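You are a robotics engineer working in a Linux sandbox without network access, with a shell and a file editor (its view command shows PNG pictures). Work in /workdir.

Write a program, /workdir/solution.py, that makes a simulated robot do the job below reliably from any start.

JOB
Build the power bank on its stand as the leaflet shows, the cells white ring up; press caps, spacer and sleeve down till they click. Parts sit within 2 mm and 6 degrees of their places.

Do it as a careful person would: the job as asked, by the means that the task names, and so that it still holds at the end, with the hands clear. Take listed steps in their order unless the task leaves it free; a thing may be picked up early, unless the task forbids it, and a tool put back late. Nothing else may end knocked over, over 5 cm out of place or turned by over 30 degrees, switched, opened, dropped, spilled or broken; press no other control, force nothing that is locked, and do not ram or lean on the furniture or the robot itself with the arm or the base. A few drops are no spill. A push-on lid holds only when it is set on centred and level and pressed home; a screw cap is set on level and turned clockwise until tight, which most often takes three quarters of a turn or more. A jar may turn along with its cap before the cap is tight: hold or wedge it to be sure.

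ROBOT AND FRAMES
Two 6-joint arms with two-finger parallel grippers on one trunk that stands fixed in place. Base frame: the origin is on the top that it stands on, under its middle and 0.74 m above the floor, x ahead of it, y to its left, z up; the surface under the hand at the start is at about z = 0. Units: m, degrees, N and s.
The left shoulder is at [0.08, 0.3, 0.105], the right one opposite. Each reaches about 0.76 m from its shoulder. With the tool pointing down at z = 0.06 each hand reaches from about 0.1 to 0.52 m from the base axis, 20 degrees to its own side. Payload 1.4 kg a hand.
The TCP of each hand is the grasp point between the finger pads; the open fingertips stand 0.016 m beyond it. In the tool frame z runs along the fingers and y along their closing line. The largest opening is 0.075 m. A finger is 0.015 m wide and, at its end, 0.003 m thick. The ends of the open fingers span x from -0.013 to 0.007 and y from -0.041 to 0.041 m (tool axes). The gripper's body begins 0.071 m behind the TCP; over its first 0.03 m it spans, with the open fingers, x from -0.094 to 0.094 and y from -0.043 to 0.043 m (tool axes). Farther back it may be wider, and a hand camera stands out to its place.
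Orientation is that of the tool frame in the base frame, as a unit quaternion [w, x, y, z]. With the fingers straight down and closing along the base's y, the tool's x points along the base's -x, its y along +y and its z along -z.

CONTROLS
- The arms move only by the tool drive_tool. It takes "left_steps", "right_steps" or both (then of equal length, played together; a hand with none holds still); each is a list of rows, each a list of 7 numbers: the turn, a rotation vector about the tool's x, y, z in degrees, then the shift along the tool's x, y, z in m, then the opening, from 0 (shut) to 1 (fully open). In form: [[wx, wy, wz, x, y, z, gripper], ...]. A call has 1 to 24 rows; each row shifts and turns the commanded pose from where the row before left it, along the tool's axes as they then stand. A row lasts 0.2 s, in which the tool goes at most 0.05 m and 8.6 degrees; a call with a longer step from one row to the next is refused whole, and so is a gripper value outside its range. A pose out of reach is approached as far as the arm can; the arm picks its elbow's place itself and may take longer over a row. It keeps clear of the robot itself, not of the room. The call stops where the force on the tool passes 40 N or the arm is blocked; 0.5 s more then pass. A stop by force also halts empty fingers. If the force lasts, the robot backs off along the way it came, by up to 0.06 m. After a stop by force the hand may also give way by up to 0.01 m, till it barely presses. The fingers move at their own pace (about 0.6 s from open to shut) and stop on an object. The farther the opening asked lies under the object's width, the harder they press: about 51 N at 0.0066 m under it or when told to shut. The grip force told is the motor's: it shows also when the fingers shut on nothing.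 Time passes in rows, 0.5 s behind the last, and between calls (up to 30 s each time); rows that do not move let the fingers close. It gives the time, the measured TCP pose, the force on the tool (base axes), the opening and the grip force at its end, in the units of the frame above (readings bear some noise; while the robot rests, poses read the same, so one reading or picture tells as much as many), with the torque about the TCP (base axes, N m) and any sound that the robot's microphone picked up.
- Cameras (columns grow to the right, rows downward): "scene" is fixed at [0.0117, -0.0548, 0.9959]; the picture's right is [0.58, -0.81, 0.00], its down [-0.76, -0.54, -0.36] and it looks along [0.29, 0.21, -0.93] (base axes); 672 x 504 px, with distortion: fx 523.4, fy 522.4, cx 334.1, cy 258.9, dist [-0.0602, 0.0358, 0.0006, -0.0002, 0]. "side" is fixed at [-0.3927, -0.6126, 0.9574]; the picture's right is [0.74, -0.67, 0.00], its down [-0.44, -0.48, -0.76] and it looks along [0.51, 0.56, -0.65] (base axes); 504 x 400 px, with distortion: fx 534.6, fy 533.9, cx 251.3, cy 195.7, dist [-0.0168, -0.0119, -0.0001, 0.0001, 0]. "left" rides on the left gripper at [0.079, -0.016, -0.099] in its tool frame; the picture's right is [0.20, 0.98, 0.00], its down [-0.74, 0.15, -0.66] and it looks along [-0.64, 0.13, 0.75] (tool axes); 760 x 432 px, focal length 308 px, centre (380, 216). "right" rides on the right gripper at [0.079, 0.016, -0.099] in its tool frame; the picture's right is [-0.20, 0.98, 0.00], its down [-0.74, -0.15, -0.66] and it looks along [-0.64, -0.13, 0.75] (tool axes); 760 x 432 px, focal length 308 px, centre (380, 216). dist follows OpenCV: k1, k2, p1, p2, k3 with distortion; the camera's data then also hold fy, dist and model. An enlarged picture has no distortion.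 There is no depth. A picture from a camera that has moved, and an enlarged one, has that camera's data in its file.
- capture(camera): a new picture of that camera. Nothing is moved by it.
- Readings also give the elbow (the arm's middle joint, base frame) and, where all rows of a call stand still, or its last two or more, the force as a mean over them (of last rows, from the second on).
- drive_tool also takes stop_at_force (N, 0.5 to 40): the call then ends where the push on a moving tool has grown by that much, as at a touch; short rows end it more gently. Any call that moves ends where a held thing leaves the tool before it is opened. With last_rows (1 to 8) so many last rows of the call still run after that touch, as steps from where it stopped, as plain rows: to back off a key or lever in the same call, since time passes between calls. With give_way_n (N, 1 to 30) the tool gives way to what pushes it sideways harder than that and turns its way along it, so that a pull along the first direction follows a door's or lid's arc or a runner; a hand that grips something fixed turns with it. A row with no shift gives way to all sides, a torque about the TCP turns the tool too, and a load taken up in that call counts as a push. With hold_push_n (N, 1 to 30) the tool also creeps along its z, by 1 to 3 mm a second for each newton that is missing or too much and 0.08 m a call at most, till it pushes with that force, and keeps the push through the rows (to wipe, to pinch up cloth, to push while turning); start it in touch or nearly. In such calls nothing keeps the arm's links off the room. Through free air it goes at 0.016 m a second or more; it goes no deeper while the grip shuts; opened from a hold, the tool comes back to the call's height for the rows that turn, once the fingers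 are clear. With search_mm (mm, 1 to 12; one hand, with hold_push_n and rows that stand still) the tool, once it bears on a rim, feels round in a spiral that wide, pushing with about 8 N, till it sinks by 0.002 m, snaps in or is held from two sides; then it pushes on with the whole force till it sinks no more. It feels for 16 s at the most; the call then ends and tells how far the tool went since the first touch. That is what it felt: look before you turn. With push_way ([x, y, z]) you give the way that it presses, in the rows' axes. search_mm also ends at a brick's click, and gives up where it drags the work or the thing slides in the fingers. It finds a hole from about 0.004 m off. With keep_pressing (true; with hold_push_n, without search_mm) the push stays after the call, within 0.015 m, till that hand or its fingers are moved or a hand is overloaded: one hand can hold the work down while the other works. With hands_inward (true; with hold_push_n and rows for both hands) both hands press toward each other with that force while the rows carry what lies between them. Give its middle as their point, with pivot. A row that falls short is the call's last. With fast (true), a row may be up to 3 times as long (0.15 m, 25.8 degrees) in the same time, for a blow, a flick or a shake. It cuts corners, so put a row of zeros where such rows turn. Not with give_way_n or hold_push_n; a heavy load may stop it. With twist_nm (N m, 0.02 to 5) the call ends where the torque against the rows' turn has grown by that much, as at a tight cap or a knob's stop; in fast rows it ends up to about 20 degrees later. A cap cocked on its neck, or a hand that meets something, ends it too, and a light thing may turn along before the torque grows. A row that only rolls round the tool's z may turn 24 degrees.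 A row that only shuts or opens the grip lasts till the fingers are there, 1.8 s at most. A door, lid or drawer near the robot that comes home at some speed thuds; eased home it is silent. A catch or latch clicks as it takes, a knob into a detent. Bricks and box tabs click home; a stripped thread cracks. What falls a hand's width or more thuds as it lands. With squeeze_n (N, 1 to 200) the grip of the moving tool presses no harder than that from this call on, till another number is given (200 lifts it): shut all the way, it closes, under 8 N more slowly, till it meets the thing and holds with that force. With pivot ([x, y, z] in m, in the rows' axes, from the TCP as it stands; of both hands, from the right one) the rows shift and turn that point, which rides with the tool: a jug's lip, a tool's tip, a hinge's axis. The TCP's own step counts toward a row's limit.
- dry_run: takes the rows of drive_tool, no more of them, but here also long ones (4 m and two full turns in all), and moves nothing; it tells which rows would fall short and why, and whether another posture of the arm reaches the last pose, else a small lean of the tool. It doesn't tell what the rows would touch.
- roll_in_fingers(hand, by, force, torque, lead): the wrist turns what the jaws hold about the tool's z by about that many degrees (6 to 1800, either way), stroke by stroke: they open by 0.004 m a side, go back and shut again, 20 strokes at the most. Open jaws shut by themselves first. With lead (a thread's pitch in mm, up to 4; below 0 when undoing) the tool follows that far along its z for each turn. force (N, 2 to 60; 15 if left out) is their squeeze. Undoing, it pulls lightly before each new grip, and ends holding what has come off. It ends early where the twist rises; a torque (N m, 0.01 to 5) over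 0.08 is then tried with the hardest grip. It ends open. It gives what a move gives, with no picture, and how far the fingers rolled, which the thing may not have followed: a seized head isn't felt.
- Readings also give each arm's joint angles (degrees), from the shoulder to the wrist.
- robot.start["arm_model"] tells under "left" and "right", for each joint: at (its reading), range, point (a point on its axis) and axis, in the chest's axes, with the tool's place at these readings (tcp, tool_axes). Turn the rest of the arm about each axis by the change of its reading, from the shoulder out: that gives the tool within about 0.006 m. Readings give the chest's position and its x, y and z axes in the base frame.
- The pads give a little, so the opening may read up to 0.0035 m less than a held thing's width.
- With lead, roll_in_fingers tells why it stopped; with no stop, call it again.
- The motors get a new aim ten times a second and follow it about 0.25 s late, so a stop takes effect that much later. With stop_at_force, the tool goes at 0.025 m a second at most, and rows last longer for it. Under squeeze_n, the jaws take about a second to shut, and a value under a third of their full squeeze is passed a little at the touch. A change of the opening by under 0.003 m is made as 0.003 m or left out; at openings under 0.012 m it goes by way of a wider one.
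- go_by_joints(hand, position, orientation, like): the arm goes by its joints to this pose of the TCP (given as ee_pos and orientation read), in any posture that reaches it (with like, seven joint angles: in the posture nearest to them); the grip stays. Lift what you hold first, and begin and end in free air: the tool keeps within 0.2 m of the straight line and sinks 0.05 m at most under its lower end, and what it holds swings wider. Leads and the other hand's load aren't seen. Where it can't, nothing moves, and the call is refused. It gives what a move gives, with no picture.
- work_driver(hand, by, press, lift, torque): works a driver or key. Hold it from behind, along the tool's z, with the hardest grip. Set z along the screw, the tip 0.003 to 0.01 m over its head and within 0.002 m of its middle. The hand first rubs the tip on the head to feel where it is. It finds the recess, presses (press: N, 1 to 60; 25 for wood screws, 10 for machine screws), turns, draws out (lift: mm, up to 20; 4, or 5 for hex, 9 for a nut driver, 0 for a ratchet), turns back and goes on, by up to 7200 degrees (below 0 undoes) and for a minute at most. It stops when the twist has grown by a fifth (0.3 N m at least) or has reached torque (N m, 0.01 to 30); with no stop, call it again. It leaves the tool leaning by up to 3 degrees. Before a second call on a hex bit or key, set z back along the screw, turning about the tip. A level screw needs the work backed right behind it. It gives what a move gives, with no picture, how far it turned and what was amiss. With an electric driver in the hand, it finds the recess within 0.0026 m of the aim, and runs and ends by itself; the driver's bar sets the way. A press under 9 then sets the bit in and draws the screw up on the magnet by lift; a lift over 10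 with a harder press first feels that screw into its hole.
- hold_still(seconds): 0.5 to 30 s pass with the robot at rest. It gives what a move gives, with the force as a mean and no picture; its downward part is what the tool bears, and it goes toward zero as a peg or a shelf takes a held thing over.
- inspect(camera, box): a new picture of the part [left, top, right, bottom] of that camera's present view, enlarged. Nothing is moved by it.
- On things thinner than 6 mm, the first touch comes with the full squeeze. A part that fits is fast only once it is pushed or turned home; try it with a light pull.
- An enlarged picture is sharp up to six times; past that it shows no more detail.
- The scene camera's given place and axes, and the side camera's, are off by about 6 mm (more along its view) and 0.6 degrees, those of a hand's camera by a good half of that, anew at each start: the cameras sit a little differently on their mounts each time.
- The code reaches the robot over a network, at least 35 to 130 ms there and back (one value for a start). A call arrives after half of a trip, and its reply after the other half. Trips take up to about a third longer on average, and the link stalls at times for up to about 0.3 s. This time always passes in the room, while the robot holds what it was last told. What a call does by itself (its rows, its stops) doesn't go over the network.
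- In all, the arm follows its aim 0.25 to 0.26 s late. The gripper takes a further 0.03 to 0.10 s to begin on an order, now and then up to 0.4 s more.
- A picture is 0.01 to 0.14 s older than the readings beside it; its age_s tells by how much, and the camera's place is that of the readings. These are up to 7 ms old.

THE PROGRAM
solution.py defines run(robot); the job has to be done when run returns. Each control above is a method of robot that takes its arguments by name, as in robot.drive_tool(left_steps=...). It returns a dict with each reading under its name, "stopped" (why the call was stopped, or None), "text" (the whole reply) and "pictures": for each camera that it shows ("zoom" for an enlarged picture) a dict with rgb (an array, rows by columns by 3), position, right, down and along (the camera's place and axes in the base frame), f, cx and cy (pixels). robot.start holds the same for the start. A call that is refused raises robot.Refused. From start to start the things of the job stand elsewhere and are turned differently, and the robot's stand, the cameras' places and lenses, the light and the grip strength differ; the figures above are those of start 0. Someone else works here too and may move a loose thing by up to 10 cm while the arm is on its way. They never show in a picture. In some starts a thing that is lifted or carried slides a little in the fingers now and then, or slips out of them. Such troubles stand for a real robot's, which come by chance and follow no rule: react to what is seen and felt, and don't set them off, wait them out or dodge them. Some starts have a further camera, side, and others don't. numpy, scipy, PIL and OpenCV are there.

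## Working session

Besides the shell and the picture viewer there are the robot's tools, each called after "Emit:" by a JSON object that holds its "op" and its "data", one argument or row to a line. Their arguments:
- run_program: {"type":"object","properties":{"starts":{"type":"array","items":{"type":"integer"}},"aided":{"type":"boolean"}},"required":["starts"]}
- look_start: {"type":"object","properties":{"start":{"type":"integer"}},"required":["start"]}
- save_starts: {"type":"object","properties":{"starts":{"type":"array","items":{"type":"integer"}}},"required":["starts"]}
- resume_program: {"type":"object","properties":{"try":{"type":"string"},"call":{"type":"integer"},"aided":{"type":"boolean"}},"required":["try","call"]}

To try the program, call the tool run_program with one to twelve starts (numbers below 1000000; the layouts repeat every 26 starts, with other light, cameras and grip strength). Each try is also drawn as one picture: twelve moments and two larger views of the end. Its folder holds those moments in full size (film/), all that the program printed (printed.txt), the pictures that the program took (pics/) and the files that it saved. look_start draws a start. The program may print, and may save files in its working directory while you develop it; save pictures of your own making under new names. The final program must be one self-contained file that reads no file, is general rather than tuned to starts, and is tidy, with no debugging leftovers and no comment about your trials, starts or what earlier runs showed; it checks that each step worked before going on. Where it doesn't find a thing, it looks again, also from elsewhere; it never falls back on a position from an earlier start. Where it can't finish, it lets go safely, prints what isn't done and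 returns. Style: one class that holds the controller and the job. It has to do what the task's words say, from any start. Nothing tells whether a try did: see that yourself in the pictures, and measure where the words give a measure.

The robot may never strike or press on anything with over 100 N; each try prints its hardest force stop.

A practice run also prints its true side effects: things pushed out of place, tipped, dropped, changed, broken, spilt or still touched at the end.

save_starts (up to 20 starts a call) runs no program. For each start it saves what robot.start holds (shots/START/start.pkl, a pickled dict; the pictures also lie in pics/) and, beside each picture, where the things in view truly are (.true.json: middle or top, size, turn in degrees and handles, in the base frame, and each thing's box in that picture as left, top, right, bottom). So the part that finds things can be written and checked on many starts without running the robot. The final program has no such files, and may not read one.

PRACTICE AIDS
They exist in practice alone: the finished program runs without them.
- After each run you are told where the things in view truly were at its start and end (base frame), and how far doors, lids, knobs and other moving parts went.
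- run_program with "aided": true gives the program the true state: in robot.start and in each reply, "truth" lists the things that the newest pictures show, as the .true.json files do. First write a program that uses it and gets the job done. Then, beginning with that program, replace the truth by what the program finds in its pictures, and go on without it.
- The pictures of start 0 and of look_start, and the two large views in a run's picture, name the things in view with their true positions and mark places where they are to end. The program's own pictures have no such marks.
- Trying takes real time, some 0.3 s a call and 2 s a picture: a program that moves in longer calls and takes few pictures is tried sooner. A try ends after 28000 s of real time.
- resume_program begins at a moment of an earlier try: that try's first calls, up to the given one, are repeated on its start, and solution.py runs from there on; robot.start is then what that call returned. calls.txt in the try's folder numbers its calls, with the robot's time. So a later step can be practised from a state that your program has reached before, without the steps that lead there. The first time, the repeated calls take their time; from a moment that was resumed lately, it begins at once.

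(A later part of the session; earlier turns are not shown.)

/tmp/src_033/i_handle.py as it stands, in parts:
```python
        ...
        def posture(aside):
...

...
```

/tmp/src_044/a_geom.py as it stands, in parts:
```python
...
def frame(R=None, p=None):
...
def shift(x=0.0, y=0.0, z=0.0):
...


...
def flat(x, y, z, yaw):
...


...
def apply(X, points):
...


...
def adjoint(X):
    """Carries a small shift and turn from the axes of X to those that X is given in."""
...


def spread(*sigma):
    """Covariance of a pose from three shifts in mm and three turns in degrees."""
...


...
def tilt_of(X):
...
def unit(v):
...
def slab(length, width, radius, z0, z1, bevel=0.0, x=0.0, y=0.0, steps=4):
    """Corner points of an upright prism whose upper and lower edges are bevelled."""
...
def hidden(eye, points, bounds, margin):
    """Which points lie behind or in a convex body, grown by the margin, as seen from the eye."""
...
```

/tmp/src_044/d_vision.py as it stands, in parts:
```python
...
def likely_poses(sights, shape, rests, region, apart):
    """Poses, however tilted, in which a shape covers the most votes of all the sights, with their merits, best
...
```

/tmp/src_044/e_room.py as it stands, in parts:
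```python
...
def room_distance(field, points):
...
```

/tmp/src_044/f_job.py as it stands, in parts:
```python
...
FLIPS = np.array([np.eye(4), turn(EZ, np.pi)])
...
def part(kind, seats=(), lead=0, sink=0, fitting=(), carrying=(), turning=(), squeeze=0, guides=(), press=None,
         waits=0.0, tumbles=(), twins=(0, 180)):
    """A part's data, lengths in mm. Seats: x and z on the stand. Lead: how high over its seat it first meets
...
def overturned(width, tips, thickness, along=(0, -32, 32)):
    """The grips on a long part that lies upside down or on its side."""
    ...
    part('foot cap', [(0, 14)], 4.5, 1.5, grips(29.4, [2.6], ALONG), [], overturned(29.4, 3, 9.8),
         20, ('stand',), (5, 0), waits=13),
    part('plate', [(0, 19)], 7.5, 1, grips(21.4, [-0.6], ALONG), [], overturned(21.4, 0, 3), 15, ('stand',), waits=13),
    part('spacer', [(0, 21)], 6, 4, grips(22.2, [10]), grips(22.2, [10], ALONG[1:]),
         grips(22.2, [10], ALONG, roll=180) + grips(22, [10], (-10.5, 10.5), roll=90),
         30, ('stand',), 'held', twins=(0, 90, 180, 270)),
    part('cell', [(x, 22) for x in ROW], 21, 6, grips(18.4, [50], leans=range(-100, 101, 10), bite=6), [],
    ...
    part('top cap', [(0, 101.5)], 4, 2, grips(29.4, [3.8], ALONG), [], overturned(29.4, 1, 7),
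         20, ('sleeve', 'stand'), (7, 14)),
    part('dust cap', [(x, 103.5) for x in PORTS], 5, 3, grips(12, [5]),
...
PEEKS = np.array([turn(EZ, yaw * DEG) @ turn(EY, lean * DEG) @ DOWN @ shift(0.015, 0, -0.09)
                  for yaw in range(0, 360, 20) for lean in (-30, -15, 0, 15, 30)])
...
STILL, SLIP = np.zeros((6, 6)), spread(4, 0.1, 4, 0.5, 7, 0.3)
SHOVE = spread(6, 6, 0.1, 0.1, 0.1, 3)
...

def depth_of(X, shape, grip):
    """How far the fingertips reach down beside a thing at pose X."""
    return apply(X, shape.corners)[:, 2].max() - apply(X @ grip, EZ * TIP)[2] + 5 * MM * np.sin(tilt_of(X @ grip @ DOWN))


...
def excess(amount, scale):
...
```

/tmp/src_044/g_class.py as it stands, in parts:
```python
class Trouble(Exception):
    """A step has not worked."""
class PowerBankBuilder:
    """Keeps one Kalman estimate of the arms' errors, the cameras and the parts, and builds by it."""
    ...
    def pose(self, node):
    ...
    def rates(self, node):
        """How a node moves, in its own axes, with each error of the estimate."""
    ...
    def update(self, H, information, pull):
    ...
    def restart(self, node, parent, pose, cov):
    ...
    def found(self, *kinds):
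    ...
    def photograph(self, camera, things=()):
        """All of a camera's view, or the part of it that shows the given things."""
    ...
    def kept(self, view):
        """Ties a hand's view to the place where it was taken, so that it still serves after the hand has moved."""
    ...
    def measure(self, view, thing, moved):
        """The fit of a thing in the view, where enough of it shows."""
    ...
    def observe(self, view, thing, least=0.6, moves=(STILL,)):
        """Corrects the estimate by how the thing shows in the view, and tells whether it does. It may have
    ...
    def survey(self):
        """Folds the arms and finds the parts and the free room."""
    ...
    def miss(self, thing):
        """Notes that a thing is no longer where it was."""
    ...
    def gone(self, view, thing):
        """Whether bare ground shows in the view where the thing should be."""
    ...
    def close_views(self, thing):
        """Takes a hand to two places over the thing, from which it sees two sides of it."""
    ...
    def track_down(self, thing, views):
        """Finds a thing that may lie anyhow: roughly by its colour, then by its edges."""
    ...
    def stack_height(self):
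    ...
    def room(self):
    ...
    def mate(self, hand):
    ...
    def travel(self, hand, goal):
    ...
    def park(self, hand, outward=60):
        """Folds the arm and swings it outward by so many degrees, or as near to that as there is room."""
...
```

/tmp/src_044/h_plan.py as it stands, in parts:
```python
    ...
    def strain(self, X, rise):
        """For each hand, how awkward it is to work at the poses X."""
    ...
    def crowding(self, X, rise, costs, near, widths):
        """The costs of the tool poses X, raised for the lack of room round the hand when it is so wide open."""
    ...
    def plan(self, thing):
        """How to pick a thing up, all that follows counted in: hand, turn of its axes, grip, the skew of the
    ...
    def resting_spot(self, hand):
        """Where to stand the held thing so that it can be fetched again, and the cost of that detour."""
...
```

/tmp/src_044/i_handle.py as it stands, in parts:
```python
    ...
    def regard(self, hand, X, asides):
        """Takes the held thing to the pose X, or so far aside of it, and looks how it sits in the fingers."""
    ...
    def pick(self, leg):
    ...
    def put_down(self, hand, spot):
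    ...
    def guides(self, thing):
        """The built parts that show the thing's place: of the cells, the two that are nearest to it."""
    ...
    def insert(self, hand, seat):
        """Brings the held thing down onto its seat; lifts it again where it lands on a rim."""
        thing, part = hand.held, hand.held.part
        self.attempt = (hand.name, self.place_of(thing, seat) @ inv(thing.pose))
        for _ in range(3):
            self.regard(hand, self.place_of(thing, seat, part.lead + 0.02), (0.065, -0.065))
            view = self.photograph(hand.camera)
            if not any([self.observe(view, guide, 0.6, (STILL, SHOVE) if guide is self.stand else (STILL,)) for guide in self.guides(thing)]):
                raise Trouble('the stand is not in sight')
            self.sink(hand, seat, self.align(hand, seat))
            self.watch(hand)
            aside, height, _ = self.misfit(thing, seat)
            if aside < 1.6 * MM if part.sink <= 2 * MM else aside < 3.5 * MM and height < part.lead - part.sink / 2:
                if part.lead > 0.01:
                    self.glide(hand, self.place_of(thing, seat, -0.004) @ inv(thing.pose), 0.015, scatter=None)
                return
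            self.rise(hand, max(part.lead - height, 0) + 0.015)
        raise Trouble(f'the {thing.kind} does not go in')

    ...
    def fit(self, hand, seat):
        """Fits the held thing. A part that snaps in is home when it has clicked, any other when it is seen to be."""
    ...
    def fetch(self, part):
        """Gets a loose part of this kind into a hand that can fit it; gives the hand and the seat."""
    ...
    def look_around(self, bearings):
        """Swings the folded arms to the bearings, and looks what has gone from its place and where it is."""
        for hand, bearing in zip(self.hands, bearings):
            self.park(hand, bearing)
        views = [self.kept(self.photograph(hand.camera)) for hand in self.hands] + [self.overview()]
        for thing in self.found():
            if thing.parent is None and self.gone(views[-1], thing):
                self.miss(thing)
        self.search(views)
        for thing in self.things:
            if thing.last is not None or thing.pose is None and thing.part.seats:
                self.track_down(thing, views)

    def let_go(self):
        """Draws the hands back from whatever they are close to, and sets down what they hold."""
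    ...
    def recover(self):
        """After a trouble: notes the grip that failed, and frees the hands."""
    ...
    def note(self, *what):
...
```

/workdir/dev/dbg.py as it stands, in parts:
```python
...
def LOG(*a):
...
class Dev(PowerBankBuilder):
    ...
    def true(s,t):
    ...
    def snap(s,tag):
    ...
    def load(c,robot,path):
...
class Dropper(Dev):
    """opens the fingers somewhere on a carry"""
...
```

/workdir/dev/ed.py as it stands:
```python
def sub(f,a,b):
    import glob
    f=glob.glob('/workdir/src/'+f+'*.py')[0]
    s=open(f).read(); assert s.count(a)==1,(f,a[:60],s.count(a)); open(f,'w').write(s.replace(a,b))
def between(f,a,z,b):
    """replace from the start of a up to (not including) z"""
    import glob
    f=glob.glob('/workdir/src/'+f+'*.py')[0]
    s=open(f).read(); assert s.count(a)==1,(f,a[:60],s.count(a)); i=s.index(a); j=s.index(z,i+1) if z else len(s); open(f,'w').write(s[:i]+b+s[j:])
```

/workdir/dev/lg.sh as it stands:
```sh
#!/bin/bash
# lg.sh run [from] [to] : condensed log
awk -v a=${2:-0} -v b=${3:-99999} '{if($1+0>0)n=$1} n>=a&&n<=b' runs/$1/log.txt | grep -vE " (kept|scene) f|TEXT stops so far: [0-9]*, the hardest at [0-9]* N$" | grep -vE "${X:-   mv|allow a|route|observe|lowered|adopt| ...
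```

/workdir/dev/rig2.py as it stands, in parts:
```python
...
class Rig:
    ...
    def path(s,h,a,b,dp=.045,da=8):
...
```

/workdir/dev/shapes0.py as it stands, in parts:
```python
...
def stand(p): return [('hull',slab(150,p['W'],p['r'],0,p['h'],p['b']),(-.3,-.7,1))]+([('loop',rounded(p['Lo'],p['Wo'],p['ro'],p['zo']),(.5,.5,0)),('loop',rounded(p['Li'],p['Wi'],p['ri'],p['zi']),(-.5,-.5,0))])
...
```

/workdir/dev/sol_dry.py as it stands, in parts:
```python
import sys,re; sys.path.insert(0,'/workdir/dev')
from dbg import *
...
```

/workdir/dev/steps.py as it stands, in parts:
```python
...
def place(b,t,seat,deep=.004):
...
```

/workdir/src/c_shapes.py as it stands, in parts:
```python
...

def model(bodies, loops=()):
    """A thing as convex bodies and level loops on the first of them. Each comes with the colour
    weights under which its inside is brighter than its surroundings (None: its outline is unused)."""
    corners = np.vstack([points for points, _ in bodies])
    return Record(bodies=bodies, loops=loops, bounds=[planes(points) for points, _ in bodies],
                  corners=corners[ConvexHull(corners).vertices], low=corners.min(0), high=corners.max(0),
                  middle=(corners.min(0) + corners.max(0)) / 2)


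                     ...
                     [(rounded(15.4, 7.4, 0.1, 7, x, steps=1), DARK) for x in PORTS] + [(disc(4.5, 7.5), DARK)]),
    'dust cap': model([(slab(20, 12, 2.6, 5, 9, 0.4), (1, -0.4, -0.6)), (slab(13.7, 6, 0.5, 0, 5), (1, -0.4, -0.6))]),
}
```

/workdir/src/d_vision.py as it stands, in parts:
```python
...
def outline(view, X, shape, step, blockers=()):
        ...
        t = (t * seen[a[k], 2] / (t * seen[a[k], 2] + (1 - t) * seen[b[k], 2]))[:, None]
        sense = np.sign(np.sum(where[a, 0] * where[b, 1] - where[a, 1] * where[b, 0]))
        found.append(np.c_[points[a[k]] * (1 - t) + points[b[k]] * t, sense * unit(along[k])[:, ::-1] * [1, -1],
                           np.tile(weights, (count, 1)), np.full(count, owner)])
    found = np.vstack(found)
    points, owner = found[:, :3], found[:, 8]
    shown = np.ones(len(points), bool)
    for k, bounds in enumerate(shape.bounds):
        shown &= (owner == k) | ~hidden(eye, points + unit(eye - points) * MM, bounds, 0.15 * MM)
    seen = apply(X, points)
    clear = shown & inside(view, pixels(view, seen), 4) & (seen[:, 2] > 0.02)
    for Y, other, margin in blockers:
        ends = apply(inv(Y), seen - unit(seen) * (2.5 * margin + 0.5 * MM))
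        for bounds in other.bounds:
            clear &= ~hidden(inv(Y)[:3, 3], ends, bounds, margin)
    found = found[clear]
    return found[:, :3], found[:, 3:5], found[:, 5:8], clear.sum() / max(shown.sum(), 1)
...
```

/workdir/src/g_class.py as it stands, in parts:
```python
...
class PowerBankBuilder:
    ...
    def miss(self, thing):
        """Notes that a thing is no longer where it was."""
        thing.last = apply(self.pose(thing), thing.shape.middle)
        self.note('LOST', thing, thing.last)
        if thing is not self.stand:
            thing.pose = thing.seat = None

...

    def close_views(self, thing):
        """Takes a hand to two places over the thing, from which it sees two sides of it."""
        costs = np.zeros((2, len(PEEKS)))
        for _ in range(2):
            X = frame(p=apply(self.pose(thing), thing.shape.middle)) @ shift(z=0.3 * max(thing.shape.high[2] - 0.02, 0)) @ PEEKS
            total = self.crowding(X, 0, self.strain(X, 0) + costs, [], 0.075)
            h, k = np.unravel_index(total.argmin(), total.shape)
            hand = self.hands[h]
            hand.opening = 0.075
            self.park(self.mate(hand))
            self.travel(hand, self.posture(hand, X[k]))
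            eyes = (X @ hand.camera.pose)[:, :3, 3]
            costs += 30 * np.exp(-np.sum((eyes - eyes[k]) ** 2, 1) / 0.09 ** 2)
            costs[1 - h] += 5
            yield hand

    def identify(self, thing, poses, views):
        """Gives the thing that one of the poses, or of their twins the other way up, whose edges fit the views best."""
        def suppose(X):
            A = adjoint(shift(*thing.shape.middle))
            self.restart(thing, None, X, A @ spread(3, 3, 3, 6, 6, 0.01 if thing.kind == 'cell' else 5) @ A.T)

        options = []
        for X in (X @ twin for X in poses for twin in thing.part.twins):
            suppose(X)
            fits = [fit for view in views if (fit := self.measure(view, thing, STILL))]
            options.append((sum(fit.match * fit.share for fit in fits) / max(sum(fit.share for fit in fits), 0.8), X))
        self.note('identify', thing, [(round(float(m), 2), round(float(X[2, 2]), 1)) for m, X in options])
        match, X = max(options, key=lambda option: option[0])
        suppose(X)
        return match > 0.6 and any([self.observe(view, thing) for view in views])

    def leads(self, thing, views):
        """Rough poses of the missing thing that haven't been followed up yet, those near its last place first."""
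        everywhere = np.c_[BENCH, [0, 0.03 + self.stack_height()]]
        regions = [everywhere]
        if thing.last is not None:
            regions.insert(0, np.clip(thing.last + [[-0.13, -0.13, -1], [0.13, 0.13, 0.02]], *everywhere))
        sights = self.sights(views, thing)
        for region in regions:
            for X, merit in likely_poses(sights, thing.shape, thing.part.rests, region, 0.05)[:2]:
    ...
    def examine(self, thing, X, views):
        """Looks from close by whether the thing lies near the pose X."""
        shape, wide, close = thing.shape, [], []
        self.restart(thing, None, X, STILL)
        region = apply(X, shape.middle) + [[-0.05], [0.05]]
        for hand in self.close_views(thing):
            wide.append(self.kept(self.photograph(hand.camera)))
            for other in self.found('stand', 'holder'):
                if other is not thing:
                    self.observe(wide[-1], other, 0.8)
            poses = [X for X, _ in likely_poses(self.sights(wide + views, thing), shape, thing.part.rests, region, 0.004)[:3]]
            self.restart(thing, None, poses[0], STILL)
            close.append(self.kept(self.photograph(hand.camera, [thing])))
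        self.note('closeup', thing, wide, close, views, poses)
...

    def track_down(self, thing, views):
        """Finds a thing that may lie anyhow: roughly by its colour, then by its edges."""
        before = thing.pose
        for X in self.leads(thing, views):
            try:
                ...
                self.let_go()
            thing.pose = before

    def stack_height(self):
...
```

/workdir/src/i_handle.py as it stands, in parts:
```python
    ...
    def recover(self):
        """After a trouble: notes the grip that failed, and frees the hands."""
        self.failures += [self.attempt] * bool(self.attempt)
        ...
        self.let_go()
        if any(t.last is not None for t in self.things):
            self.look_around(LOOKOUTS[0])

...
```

View /workdir/v/a.png

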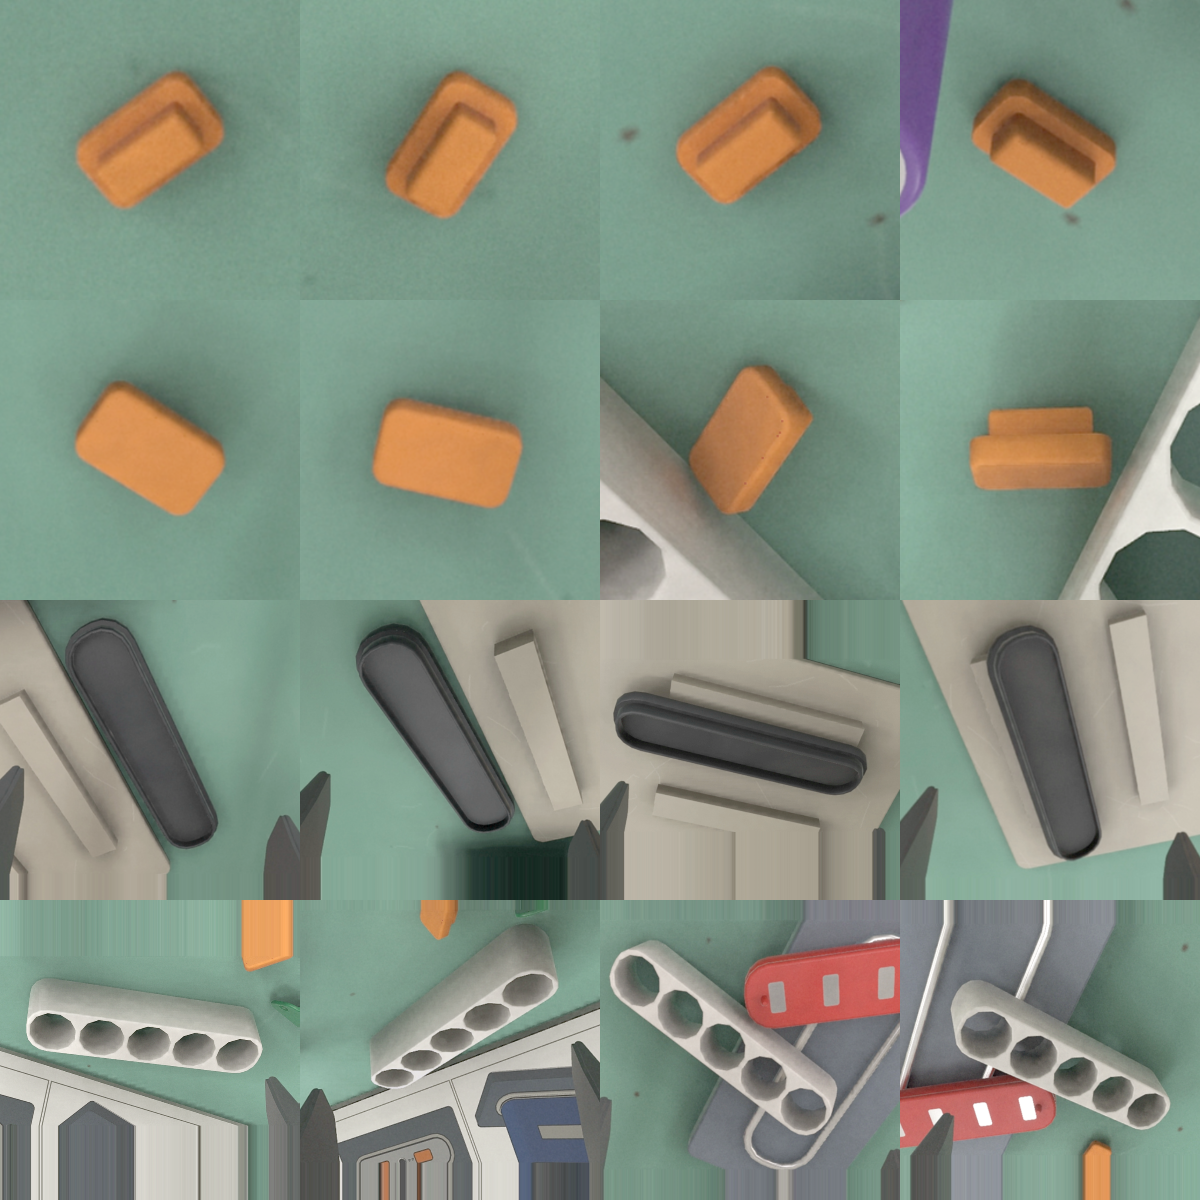

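```bash
cd /workdir && cat > /tmp/e1.py <<'E'
import sys; sys.path.insert(0,'/workdir/dev')
from ed import *
sub('c','''def model(bodies, loops=()):
    """A thing as convex bodies and level loops on the first of them. Each comes with the colour
    weights under which its inside is brighter than its surroundings (None: its outline is unused)."""''',
'''def model(bodies, loops=(), plain=False):
    """A thing as convex bodies and level loops on the first of them. Each comes with the colour
    weights under which its inside is brighter than its surroundings (None: its outline is unused).
    The bodies of a plain thing don't show against each other."""''')
sub('c','return Record(bodies=bodies, loops=loops, bounds','return Record(bodies=bodies, loops=loops, plain=plain, bounds')
sub('c','''(1, -0.4, -0.6)), (slab(13.7, 6, 0.5, 0, 5), (1, -0.4, -0.6))]),''','''(1, -0.4, -0.6)), (slab(13.7, 6, 0.5, 0, 5), (1, -0.4, -0.6))],
                      plain=True),''')
sub('d','''        shown &= (owner == k) | ~hidden(eye, points + unit(eye - points) * MM, bounds, 0.15 * MM)''',
'''        shown &= (owner == k) | ~hidden(eye, points + unit(points - eye) * (0.03 if shape.plain else -MM), bounds, 0.15 * MM)''')
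sub('f',"20, ('stand',), (5, 0), waits=13),","20, ('stand',), (5, 0), waits=13, tumbles=[(EX, 180)]),")
sub('f',"overturned(21.4, 0, 3), 15, ('stand',), waits=13),","overturned(21.4, 0, 3),\n         15, ('stand',), waits=13, tumbles=[(EX, 180)]),")
sub('f',"30, ('stand',), 'held', twins=(0, 90, 180, 270)),","30, ('stand',), 'held', tumbles=[(EX, 90)], twins=(0, 90, 180, 270)),")
sub('f',"20, ('sleeve', 'stand'), (7, 14)),","20, ('sleeve', 'stand'), (7, 14), tumbles=[(EX, 180)]),")
sub('f','''def depth_of(''','''def laid(part, X):
    """The poses in which a part lies still on the table, at the place and in the direction that it has at pose X."""
    shape = MODELS[part.kind]
    long = np.argmax(shape.high - shape.low)
    return [flat(*apply(X, shape.middle)[:2], 0, np.arctan2(*X[1::-1, long]) - np.arctan2(*rest[1::-1, long])) @ flip @ rest
            for rest in part.rests for flip in FLIPS[:1 + (abs(rest[2, 2]) < 0.9)]]


def depth_of(''')
between('g','    def close_views(','    def track_down(','''    def close_views(self, thing):
        """Takes a hand to two places over the thing, from which it sees two sides of it at a slant."""
        eyes = np.array([(PEEKS @ hand.camera.pose)[:, :3, 3] for hand in self.hands])
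        costs = excess(52 * DEG - np.arccos(unit(eyes)[..., 2]), (5 if thing.kind == 'dust cap' else 15) * DEG)
        for _ in range(2):
            X = frame(p=apply(self.pose(thing), thing.shape.middle)) @ shift(z=0.3 * max(thing.shape.high[2] - 0.02, 0)) @ PEEKS
            total = self.crowding(X, 0, self.strain(X, 0) + costs, [], 0.075)
            if total.min() > 70:
                raise Trouble('a place cannot be seen from close by')
            h, k = np.unravel_index(total.argmin(), total.shape)
            hand = self.hands[h]
            hand.opening = 0.075
            self.park(self.mate(hand))
            self.travel(hand, self.posture(hand, X[k]))
            costs += 30 * np.exp(-np.sum((eyes - eyes[h, k]) ** 2, -1) / 0.09 ** 2)
            costs[1 - h] += 5
            yield hand

    def identify(self, thing, poses, views):
        """Gives the thing the pose that explains the most edges in the views: one of the given ones, either way
        up, or a rest on the table at their place. In doubt it rests, and upright."""
        def suppose(X, tilt):
            A = adjoint(shift(*thing.shape.middle) @ frame(X[:3, :3].T))
            self.restart(thing, None, X, A @ spread(4, 4, 1 + tilt / 3, tilt, tilt, 5) @ A.T)

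        options = []
        for X, tilt in [(X @ twin, 6) for X in poses for twin in thing.part.twins] + [(X, 1) for X in laid(thing.part, poses[0])]:
            suppose(X, tilt)
            fits = [fit for view in views if (fit := self.measure(view, thing, STILL))]
            favour = (1.2 if X[2, 2] > 0.7 else 1) * (1.1 if tilt == 1 else 1)
            options.append(Record(pose=X, tilt=tilt, score=favour * sum(fit.count * (2 * fit.match - 1) for fit in fits),
                                  match=sum(fit.match * fit.share for fit in fits) / max(sum(fit.share for fit in fits), 0.8)))
        self.note('identify', thing, ' '.join('%d%s:%d/%d' % (tilt_of(o.pose) / DEG, 'r' * (o.tilt == 1), o.score, o.match * 100) for o in options))
        best = max(options, key=lambda option: option.score)
        suppose(best.pose, best.tilt)
        return best.match > 0.6 and any([self.observe(view, thing) for view in views])

    def leads(self, thing, views):
        """Rough poses of the missing thing that haven't been followed up yet, those near its last place first."""
        everywhere = np.c_[BENCH, [0, 0.03 + self.stack_height()]]
        regions = [everywhere]
        if thing.last is not None:
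            regions.insert(0, np.clip(thing.last + [[-0.13, -0.13, -1], [0.13, 0.13, 0.02]], *everywhere))
        sights = self.sights(views, thing)
        for region in regions:
            poses = [X for X, merit in likely_poses(sights, thing.shape, thing.part.rests, region, 0.05)[:3] if merit > 0.06]
            if region is not everywhere and not poses:
                poses = [shift(*thing.last[:2])]
            for X in poses:
                middle = apply(X, thing.shape.middle)
                new = all(np.linalg.norm((middle - tried)[:2]) > 0.03 for tried in thing.tried)
                if new and room_distance(self.room(), middle[None] + 0.04 * EZ) > 0:
                    self.note('rough', thing, middle)
                    thing.tried.append(middle)
                    yield X

    def examine(self, thing, X, views):
        """Looks from close by whether the thing lies near the pose X."""
        shape, wide, close = thing.shape, [], []
        self.restart(thing, None, X, STILL)
        region = apply(X, shape.middle) + np.outer([-1, 1], [0.08, 0.08, 0.05])
        for hand in self.close_views(thing):
            wide.append(self.kept(self.photograph(hand.camera)))
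            for other in self.found('stand', 'holder'):
                self.observe(wide[-1], other, 0.8)
            poses = likely_poses(self.sights(wide + views, thing), shape, thing.part.rests, region, 0.004)[:3]
            if poses[0][1] > 0.03:
                self.restart(thing, None, poses[0][0], STILL)
            close.append(self.kept(self.photograph(hand.camera, [thing])))
        self.note('closeup', thing, wide, close, views, [X for X, _ in poses])
        return self.identify(thing, [X for X, _ in poses], close)

''')
sub('g','''        before = thing.pose
        for X in self.leads''','''        for X in self.leads''')
sub('g','''            thing.pose = before
''','''            thing.pose = None
''')
sub('g','''        if thing is not self.stand:
            thing.pose = thing.seat = None''','''        thing.pose = thing.seat = None''')
sub('i','''            if thing.parent is None and self.gone(views[-1], thing):
                self.miss(thing)
''','''            if thing is self.stand:
                self.observe(views[-1], thing, 0.7, (STILL, SHOVE, 50 * SHOVE))
            elif thing.parent is None and self.gone(views[-1], thing):
                self.miss(thing)
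''')
sub('i','''            if not any([self.observe(view, guide, 0.6, (STILL, SHOVE) if guide is self.stand else (STILL,)) for guide in self.guides(thing)]):
                raise Trouble('the stand is not in sight')
''','''            self.stand.hidden = not self.observe(view, self.stand, 0.6, (STILL, SHOVE))
            if not any([self.observe(view, guide) for guide in self.guides(thing) if guide is not self.stand]) and self.stand.hidden:
                raise Trouble('the stand is not in sight')
''')
E
python3 /tmp/e1.py; grep -n "hidden" src/i_handle.py; grep -n "guides\|'stand'" src/f_job.py | cut -c1-150
```

```text
310:            self.stand.hidden = not self.observe(view, self.stand, 0.6, (STILL, SHOVE))
311:            if not any([self.observe(view, guide) for guide in self.guides(thing) if guide is not self.stand]) and self.stand.hidden:
27:def part(kind, seats=(), lead=0, sink=0, fitting=(), carrying=(), turning=(), squeeze=0, guides=(), press=None,
39:                  guides=guides, press=press, waits=shift(z=waits * MM), thin=shape.high[2] < 0.02,
51:    part('stand', twins=[0]),
54:         20, ('stand',), (5, 0), waits=13, tumbles=[(EX, 180)]),
56:         15, ('stand',), waits=13, tumbles=[(EX, 180)]),
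59:         30, ('stand',), 'held', tumbles=[(EX, 90)], twins=(0, 90, 180, 270)),
62:         25, ('spacer', 'stand', 'cell'), tumbles=[(EY, 90)]),
64:         25, ('spacer', 'stand', 'cell'), waits=2.5),
66:         overturned(18.5, 5, 2.5), 15, ('bridge', 'stand'), waits=13),
68:         30, ('bridge', 'stand', 'board'), 'held', tumbles=[(EX, 90)]),
70:         20, ('sleeve', 'stand'), (7, 14), tumbles=[(EX, 180)]),
86:SEARCH_ORDER = ['stand', 'plate', 'sleeve', 'top cap', 'bridge', 'board', 'spacer', 'holder', 'foot cap',
```

```bash
cd /workdir && cat > /tmp/e2.py <<'E'
import sys; sys.path.insert(0,'/workdir/dev')
from ed import *
between('i','            self.stand.hidden = ',"                raise Trouble('the stand is not in sight')",'''            if not any([self.observe(view, guide, 0.6, (STILL, SHOVE)[:1 + (guide is self.stand)]) for guide in self.guides(thing)]):
''')
sub('i','''        if any(t.last is not None for t in self.things):
            self.look_around(LOOKOUTS[0])''','''        self.look_around(LOOKOUTS[0])''')
sub('i','''"""After a trouble: notes the grip that failed, and frees the hands."""''','''"""After a trouble: notes the grip that failed, frees the hands, and looks what has changed."""''')
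sub('g','''                self.observe(wide[-1], other, 0.8)''','''                if other is not thing:
                    self.observe(wide[-1], other, 0.8)''')
E
python3 /tmp/e2.py; cat > dev/idt.py <<'E'
from mock import *
paths=sys.argv[1:] or sorted(glob.glob('runs/*/state_close*.pkl'))
for path in paths:
    b=Dev.load(None,path); k,poses,u=b.extra; t=b.things[k]; close=b.views[2:4]; N=[]
    b.note=lambda w,*a:N.append(a[1]) if w=='identify' else None
    ok=PowerBankBuilder.identify(b,t,poses,close); X=b.pose(t); z=apply(X,t.shape.corners)[:,2]
    o=sorted(N[0].split(),key=lambda s:-int(s.split(':')[1].split('/')[0])); seen=[]; o=[s for s in o if (c:=round(int(s.split(':')[0].strip('r'))/45)) not in seen and not seen.append(c)]
    print(path.split('/')[1][-6:],path.split('close')[1][:-4],t.kind.ljust(9),'true',u and (u.get('tilt'),[round(x*1e3) for x in u['foot_top_z']]),ok,'%.0f [%.0f %.0f]'%(tilt_of(X)/DEG,z.min()*1e3,z.max()*1e3),*o[:3],flush=True)
E
export OMP_NUM_THREADS=1; python3 dev/idt.py
```

```text
start2 123 plate     true (30, [5, 18]) True 31 [5 17] 31:1245/99 148:602/100 180r:212/66
start2 156 board     true (0, [13, 23]) True 1 [4 15] 0r:531/83 178:350/95
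start2 196 dust cap  true (0, [0, 9]) True 1 [-0 9] 0r:225/100 179r:188/100 134:99/81
start2 228 bridge    true (0, [18, 33]) True 1 [18 29] 7:949/99 172:319/83
start2 259 top cap   true (0, [0, 7]) True 4 [-1 8] 0r:731/87 173:297/99
start2 291 foot cap  true (0, [5, 15]) True 0 [3 13] 0r:290/78 179r:211/74 25:106/57
start2 324 cell      true (90, [0, 18]) True 89 [-0 19] 90r:455/96 173:-163/18 6:-402/7
start2 364 spacer    true (14, [0, 47]) True 14 [-1 47] 24:504/68 155:241/73 69:-158/42
start2 73 cell      true (90, [15, 38]) True 90 [17 36] 93:449/98 0r:-484/9
start3 102 cell      true (90, [-2, 21]) True 90 [0 19] 87:391/96 0r:-307/17
start3 149 plate     true (13, [0, 26]) True 13 [1 25] 13:935/96 166:429/95
start3 195 board     true (6, [0, 12]) True 7 [-1 11] 2:646/83 177:453/91
start3 231 sleeve    true (94, [10, 46]) True 94 [6 43] 90r:282/69 0r:-858/16
start3 240 dust cap  true (0, [0, 9]) True 0 [0 9] 0r:244/100 180r:202/100 59r:105/76
start3 329 foot cap  true (0, [0, 10]) True 16 [-2 33] 2:283/78 177:269/82
start3 337 cell      true (90, [-3, 22]) True 96 [-5 19] 88:348/91 0r:-320/16
start3 383 spacer    true (0, [0, 22]) True 0 [-0 23] 0r:1667/99 143:449/84 159:385/78
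start3 69 dust cap  true (0, [0, 9]) True 1 [-0 9] 0r:204/90 90r:104/74 59r:90/71
start6 149 plate     true (0, [0, 3]) True 1 [0 3] 0r:1329/91 179r:763/100
start6 208 dust cap  true (180, [0, 9]) True 0 [-3 6] 0r:219/100 180r:181/100 59r:18/56
start6 240 bridge    true (0, [0, 15]) False 0 [0 10] 0r:311/51 173:158/50 127:127/56
start6 274 top cap   true (35, [-2, 21]) True 34 [0 23] 3:712/97 162:285/94
start6 285 bridge    true (0, [0, 15]) True 0 [1 11] 0r:951/99 167:372/93
start6 66 dust cap  true (180, [0, 9]) True 179 [0 10] 180r:189/98 0r:187/90 42:105/74
start6 97 cell      true (90, [-3, 21]) True 90 [-1 18] 90r:464/96 0r:-415/6
start8 130 plate     true (0, [0, 3]) True 1 [0 3] 0r:964/99 179r:462/100 150:154/69
start8 159 board     true (126, [-5, 16]) True 133 [-2 16] 137:364/81 42:176/60 0r:-609/20
start8 189 dust cap  true (58, [-3, 12]) True 57 [-4 9] 26:166/93 153:59/67 90r:58/64
start8 221 bridge    true (0, [5, 20]) True 1 [2 13] 0r:1213/99 24:1101/99 155:511/96
start8 267 foot cap  true (24, [4, 26]) True 17 [5 23] 5:382/80 174:276/75
start8 296 spacer    true (0, [0, 22]) True 0 [-1 21] 0r:1495/96 90r:259/68 168:156/56
start8 306 dust cap  true (58, [-3, 12]) True 58 [-2 10] 59r:134/86 127:35/60 90r:8/52
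start8 315 cell      true (90, [-3, 21]) True 90 [-0 18] 89:397/99 0r:-368/7
start8 324 cell      true (90, [-3, 21]) False 164 [2 68] 164:-251/0 15:-394/10 90r:-418/2
start8 66 dust cap  true (58, [-3, 12]) True 58 [0 12] 59r:160/93 161:26/57 18:10/52
start8 95 cell      true (0, [0, 65]) False 122 [1 50] 122:-116/1 90r:-116/0 57:-300/10
```

```bash
cd /workdir && cat > /tmp/e3.py <<'E'
import sys; sys.path.insert(0,'/workdir/dev')
from ed import *
sub('g','spread(4, 4, 1 + tilt / 3, tilt, tilt, 5)','spread(4, 4, 4, tilt, tilt, 5)')
sub('g','''        return best.match > 0.6 and any([self.observe(view, thing) for view in views])
''','''        if best.match < 0.6 or not any([self.observe(view, thing) for view in views]):
            return False
        X = self.pose(thing)
        lowest = apply(X, thing.shape.corners)[:, 2].min()
        if lowest < 3 * MM:
            self.update(X[2:3, :3] @ self.rates(thing)[:3], np.eye(1) / (0.5 * MM) ** 2, [-lowest / (0.5 * MM) ** 2])
        return True
''')
E
python3 /tmp/e3.py; export OMP_NUM_THREADS=1; python3 dev/idt.py | cut -c1-75 | grep -v "cell\|dust"; sed -i 's/\*o\[:3\]/*(N if len(paths)<3 else o[:3])/' dev/idt.py; python3 dev/idt.py runs/040_start3/state_close329.pkl
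cat > dev/sol_drop.py <<'E'
import sys; sys.path.insert(0,'/workdir/dev')
from dbg import *
KINDS=['cell','dust cap','plate','board','dust cap','foot cap','cell']
def run(robot):
    b=Dropper(robot); b.survey(); b.snap('survey')
    for kind in KINDS:
        part=PARTS[kind]; t=None
        try:
            things=[t for t in b.found(kind) if not hasattr(t,'done')]
            leg=min((b.plan(t) for t in things),key=lambda l:l.cost); b.note('plan',leg); t=leg.thing; t.done=1
            b.pick(leg)
            b.chance=1
            X=b.pose(b.stand)@leg.seat@shift(y=.065,z=.1) if leg.seat is not None else shift(z=.1)@b.resting_spot(leg.hand)[0]
            b.travel(leg.hand,b.posture(leg.hand,X@inv(t.pose)))
        except (Trouble,robot.Refused) as e: LOG('TROUBLE',e)
        b.chance=0
        for attempt in range(3):
            try:
                b.recover()
                if t is None or t.pose is None: continue
                b.loose=lambda part:[t]
                hand,seat=b.fetch(part)
                b.regard(hand,b.pose(b.stand)@seat@shift(z=.06),(0.065,-0.065)); b.true(t)
                LOG('FETCHED',kind); print('fetched',kind,attempt)
                b.put_down(hand,b.resting_spot(hand)[0]); b.true(t)
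                break
            except (Trouble,robot.Refused) as e: LOG('TROUBLE2',e); print(kind,e)
        try: b.let_go()
        except (Trouble,robot.Refused) as e: LOG('TROUBLE3',e)
        for t in b.things:
            if t.last is not None: t.last=None; t.pose=shift(z=-1) if t.pose is None else t.pose; t.done=1
E
cp dev/sol_drop.py solution.py
```

```text
start2 123 plate     true (30, [5, 18]) True 31 [5 17] 31:1245/99 148:602/1
start2 156 board     true (0, [13, 23]) True 0 [11 21] 0r:542/84 178:350/95
start2 228 bridge    true (0, [18, 33]) True 1 [17 28] 0r:1046/99 172:468/9
start2 259 top cap   true (0, [0, 7]) True 4 [-0 9] 0r:739/87 173:297/99
start2 291 foot cap  true (0, [5, 15]) True 0 [5 16] 0r:290/78 179r:213/74 
start2 364 spacer    true (14, [0, 47]) True 14 [-0 47] 24:520/68 155:272/7
start3 149 plate     true (13, [0, 26]) True 13 [0 25] 13:935/96 166:433/96
start3 195 board     true (6, [0, 12]) True 7 [-0 11] 2:639/82 177:455/91
start3 231 sleeve    true (94, [10, 46]) True 93 [10 45] 90r:370/73 0r:-726
start3 329 foot cap  true (0, [0, 10]) True 13 [3 37] 4:292/79 175:266/82
start3 383 spacer    true (0, [0, 22]) True 0 [0 23] 0r:1664/99 159:361/75 
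start6 149 plate     true (0, [0, 3]) True 1 [0 3] 0r:1326/91 179r:763/100
start6 240 bridge    true (0, [0, 15]) False 6 [-0 16] 6:342/52 173:169/50 
start6 274 top cap   true (35, [-2, 21]) True 34 [0 22] 3:712/97 162:287/94
start6 285 bridge    true (0, [0, 15]) True 0 [0 11] 0r:954/99 167:373/93
start8 130 plate     true (0, [0, 3]) True 1 [0 3] 0r:964/99 179r:462/100 1
start8 159 board     true (126, [-5, 16]) True 133 [-1 17] 132:349/81 42:17
start8 221 bridge    true (0, [5, 20]) True 0 [5 15] 0r:1214/99 24:1101/99 
start8 267 foot cap  true (24, [4, 26]) True 167 [1 17] 174:311/80 0r:217/6
start8 296 spacer    true (0, [0, 22]) True 0 [-0 22] 0r:1490/95 90r:248/67
start3 329 foot cap  true (0, [0, 10]) True 13 [3 37] 2:283/78 177:263/81 4:292/79 175:266/82 0:9/49 179:263/81 0r:92/59 180r:170/69
```

Emit:
{"op": "run_program", "data": {
  "starts": [6,5],
  "aided": true
}}

```text
start 6: the program crashed; ended at 152 s after 108 calls; force stops 0; side effects: none; picture: runs/044_start6/film.png
truly, at the start (base frame, m): steel assembly stand middle [0.152, 0.047, 0.009], turned -100.0 degrees; copper contact plate middle [0.221, 0.375, 0.015], turned -111.0 degrees; purple round cell middle [0.408, -0.216, 0.033], turned -64.0 degrees; purple round cell middle [0.172, 0.18, 0.033], turned 27.0 degrees; purple round cell middle [0.311, 0.065, 0.033], turned 11.0 degrees; purple round cell middle [0.445, 0.039, 0.033], turned -39.0 degrees; purple round cell middle [0.435, 0.179, 0.033], turned 121.0 degrees; red cell bridge middle [0.249, 0.29, 0.013], turned -104.0 degrees; green charger board middle [0.325, 0.335, 0.018], turned -111.0 degrees; black foot cap middle [0.169, 0.395, 0.018], turned -111.0 degrees; white cell spacer middle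 [0.404, 0.132, 0.011], turned -174.0 degrees; blue metal sleeve middle [0.448, -0.114, 0.015], turned 77.0 degrees; grey top cap middle [0.13, -0.125, 0.004], turned 173.0 degrees; orange dust cap middle [0.142, -0.066, 0.005], turned 106.0 degrees; orange dust cap middle [0.294, 0.007, 0.005], turned 112.0 degrees; teal phone back middle [0.324, -0.39, 0.031], turned -90.0 degrees
truly, at the end (base frame, m): steel assembly stand middle [0.152, 0.047, 0.009], turned -100.0 degrees; copper contact plate middle [0.221, 0.375, 0.015], turned -111.0 degrees; purple round cell middle [0.408, -0.216, 0.033], turned -64.0 degrees; purple round cell middle [0.172, 0.18, 0.033], turned 27.0 degrees; purple round cell middle [0.237, -0.021, 0.033], turned 82.0 degrees; purple round cell middle [0.445, 0.039, 0.033], turned -39.0 degrees; purple round cell middle [0.435, 0.179, 0.033], turned 121.0 degrees; red cell bridge middle [0.249, 0.29, 0.013], turned -104.0 degrees; green charger board middle [0.325, 0.335, 0.018], turned -111.0 degrees; black foot cap middle [0.169, 0.395, 0.018], turned -111.0 degrees; white cell spacer middle [0.404, 0.132, 0.011], turned -174.0 degrees; blue metal sleeve middle [0.448, -0.114, 0.015], turned 77.0 degrees; grey top cap middle [0.13, -0.125, 0.004], turned 173.0 degrees; orange dust cap middle [0.142, -0.066, 0.005], turned 106.0 degrees; orange dust cap middle [0.292, 0.008, 0.005], turned 110.0 degrees; long parts board middle [0.247, 0.365, 0.007], turned -111.0 degrees
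fetched cell 0
Traceback (most recent call last):
  File "solution.py", line 19, in run
    b.recover()
    ~~~~~~~~~^^
  File "ALL", line 2188, in recover
    self.look_around(LOOKOUTS[0])
    ~~~~~~~~~~~~~~~~^^^^^^^^^^^^^
  File "ALL", line 2166, in look_around
    self.search(views)
    ~~~~~~~~~~~^^^^^^^
  File "/workdir/dev/dbg.py", line 58, in search
    s.snap('search%d'%s.robot.n); s.views=None
    ~~~~~~^^^^^^^^^^^^^^^^^^^^^^
  File "/workdir/dev/dbg.py", line 78, in snap
    pickle.dump(s.__dict__,open(f'state_{tag}.pkl','wb')); s.robot=r; s.field=fl; s.reading=rd; LOG('SNAP',tag,r.n)
    ~~~~~~~~~~~^^^^^^^^^^^^^^^^^^^^^^^^^^^^^^^^^^^^^^^^^^
AttributeError: Can't get local object 'run.<locals>.<lambda>'

start 5: the program crashed; ended at 205 s after 129 calls; force stops 0; side effects: none; picture: runs/044_start5/film.png
truly, at the start (base frame, m): steel assembly stand middle [0.318, 0.335, 0.009], turned -91.0 degrees; copper contact plate middle [0.286, 0.569, 0.015], turned -87.0 degrees; purple round cell middle [0.171, 0.199, 0.033], turned -99.0 degrees; purple round cell middle [0.305, 0.218, 0.033], turned 109.0 degrees; purple round cell middle [0.231, 0.149, 0.033], turned 70.0 degrees; purple round cell middle [0.312, 0.041, 0.033], turned 33.0 degrees; purple round cell middle [0.438, 0.341, 0.033], turned -170.0 degrees; red cell bridge middle [0.097, 0.527, 0.008], turned 76.0 degrees; green charger board middle [0.397, 0.576, 0.018], turned -87.0 degrees; black foot cap middle [0.23, 0.566, 0.018], turned -87.0 degrees; white cell spacer middle [0.158, 0.018, 0.011], turned -1.0 degrees; blue metal sleeve middle [0.474, 0.081, 0.015], turned 163.0 degrees; grey top cap middle [0.167, 0.395, 0.004], turned 63.0 degrees; orange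 dust cap middle [0.239, 0.377, 0.005], turned -22.0 degrees; orange dust cap middle [0.123, 0.267, 0.005], turned 173.0 degrees; teal phone back middle [0.324, -0.19, 0.031], turned -90.0 degrees
truly, at the end (base frame, m): steel assembly stand middle [0.318, 0.335, 0.009], turned -91.0 degrees; copper contact plate middle [0.286, 0.569, 0.015], turned -87.0 degrees; purple round cell middle [0.171, 0.199, 0.033], turned -99.0 degrees; purple round cell middle [0.305, 0.218, 0.033], turned 109.0 degrees; purple round cell middle [0.268, 0.46, 0.033], turned -45.0 degrees; purple round cell middle [0.312, 0.041, 0.033], turned 33.0 degrees; purple round cell middle [0.438, 0.341, 0.033], turned -170.0 degrees; red cell bridge middle [0.097, 0.527, 0.008], turned 76.0 degrees; green charger board middle [0.397, 0.576, 0.018], turned -87.0 degrees; black foot cap middle [0.23, 0.566, 0.018], turned -87.0 degrees; white cell spacer middle [0.158, 0.018, 0.011], turned -1.0 degrees; blue metal sleeve middle [0.474, 0.081, 0.015], turned 163.0 degrees; grey top cap middle [0.167, 0.395, 0.004], turned 63.0 degrees; orange dust cap middle [0.241, 0.378, 0.005], turned -23.0 degrees; orange dust cap middle [0.123, 0.267, 0.005], turned 173.0 degrees; long parts board middle [0.314, 0.571, 0.007], turned -87.0 degrees
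fetched cell 0
Traceback (most recent call last):
  File "solution.py", line 19, in run
    b.recover()
    ~~~~~~~~~^^
  File "ALL", line 2188, in recover
    self.look_around(LOOKOUTS[0])
    ~~~~~~~~~~~~~~~~^^^^^^^^^^^^^
  File "ALL", line 2166, in look_around
    self.search(views)
    ~~~~~~~~~~~^^^^^^^
  File "/workdir/dev/dbg.py", line 58, in search
    s.snap('search%d'%s.robot.n); s.views=None
    ~~~~~~^^^^^^^^^^^^^^^^^^^^^^
  File "/workdir/dev/dbg.py", line 78, in snap
    pickle.dump(s.__dict__,open(f'state_{tag}.pkl','wb')); s.robot=r; s.field=fl; s.reading=rd; LOG('SNAP',tag,r.n)
    ~~~~~~~~~~~^^^^^^^^^^^^^^^^^^^^^^^^^^^^^^^^^^^^^^^^^^
AttributeError: Can't get local object 'run.<locals>.<lambda>'
```

```bash
cd /workdir && cat >> dev/dbg.py <<'E'
    only=None
    def loose(s,part): return [s.only] if s.only is not None else super().loose(part)
E
sed -i 's/b.loose=lambda part:\[t\]/b.only=t/; s/^KINDS=.*/KINDS=["dust cap","plate","board","dust cap","foot cap","cell"]/' dev/sol_drop.py; cp dev/sol_drop.py solution.py; X="   mv|allow a|route|observe|lowered|adopt|fingers|SNAP|identify" W=170 dev/lg.sh 044_start6 37; X="   mv|allow a|route|observe|lowered|adopt|fingers|SNAP|identify" W=170 dev/lg.sh 044_start5 37
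```

```text
43 width cell 17.40
   TEXT heard: thud
45 INJECT ['move', 'travel'] 8 9 1
45 LOST cell [218 -42 153]
TROUBLE injected drop
59 rough cell [235 -131 11]
   TRUTH cell [240 -132 9] z [-0.002, 0.021] yaw 4.0 tilt 90 | est [235 -129 11] yaw 2 tilt 88
66 IDENT True
   TRUTH cell [240 -132 9] z [-0.002, 0.021] yaw 4.0 tilt 90 | est [236 -130 9] yaw 4 tilt 90
66 PLAN cell [234 -97 9] tilt 90 right w18 skew [0 0] tip [5 0 53] lean -30 roll -0 cost 10.4 seat 42/1
73 width cell 17.40
   TRUTH cell [220 73 121] z [0.089, 0.154] yaw 148.0 tilt 2 | est [215 77 125] yaw 80 tilt 1
FETCHED cell
   TRUTH cell [237 -21 33] z [0.0, 0.065] yaw 82.0 tilt 0 | est [234 -18 32] yaw 15 tilt 0
84 PLAN dust cap [289 10 -0] tilt 0 left w12 skew [0 0] tip [0 0 5] lean -0 roll 0 cost 0.1 seat 26/-1
92 width dust cap 10.70
94 INJECT ['move', 'travel'] 3 10 0
94 LOST dust cap [272 -3 121]
TROUBLE injected drop
47 width cell 17.20
49 INJECT ['move', 'travel'] 13 21 0
49 LOST cell [371 239 144]
TROUBLE injected drop
64 rough cell [243 190 10]
   TRUTH cell [238 192 9] z [-0.001, 0.02] yaw 90.0 tilt 90 | est [237 192 11] yaw -91 tilt 86
71 IDENT True
   TRUTH cell [238 192 9] z [-0.001, 0.02] yaw 90.0 tilt 90 | est [234 193 10] yaw 180 tilt 90
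71 PLAN cell [267 193 9] tilt 90 left w18 skew [0 0] tip [-6 0 55] lean 10 roll 0 cost 18.8 aside
78 width cell 17.50
87 PLAN cell [256 180 9] tilt 90 left w18 skew [0 0] tip [5 0 53] lean -30 roll -0 cost 11.5 seat 42/1
94 width cell 17.40
   TRUTH cell [282 368 126] z [0.092, 0.16] yaw 44.0 tilt 9 | est [280 371 125] yaw 89 tilt 8
FETCHED cell
   TRUTH cell [268 460 33] z [0.0, 0.065] yaw -45.0 tilt 0 | est [265 464 32] yaw 0 tilt 0
107 PLAN dust cap [236 378 -0] tilt 0 left w12 skew [0 0] tip [0 0 5] lean -0 roll -0 cost 0.0 seat 26/1
114 width dust cap 11.10
   TEXT stopped in row 6 (left hand): the held thing left the tool; the commanded pose is now the measured one
115 LOST dust cap [235 378 30]
TROUBLE the left arm was stopped: stopped in row 6 (left hand): the held thing left the tool; the commanded pose is now the measured one
```

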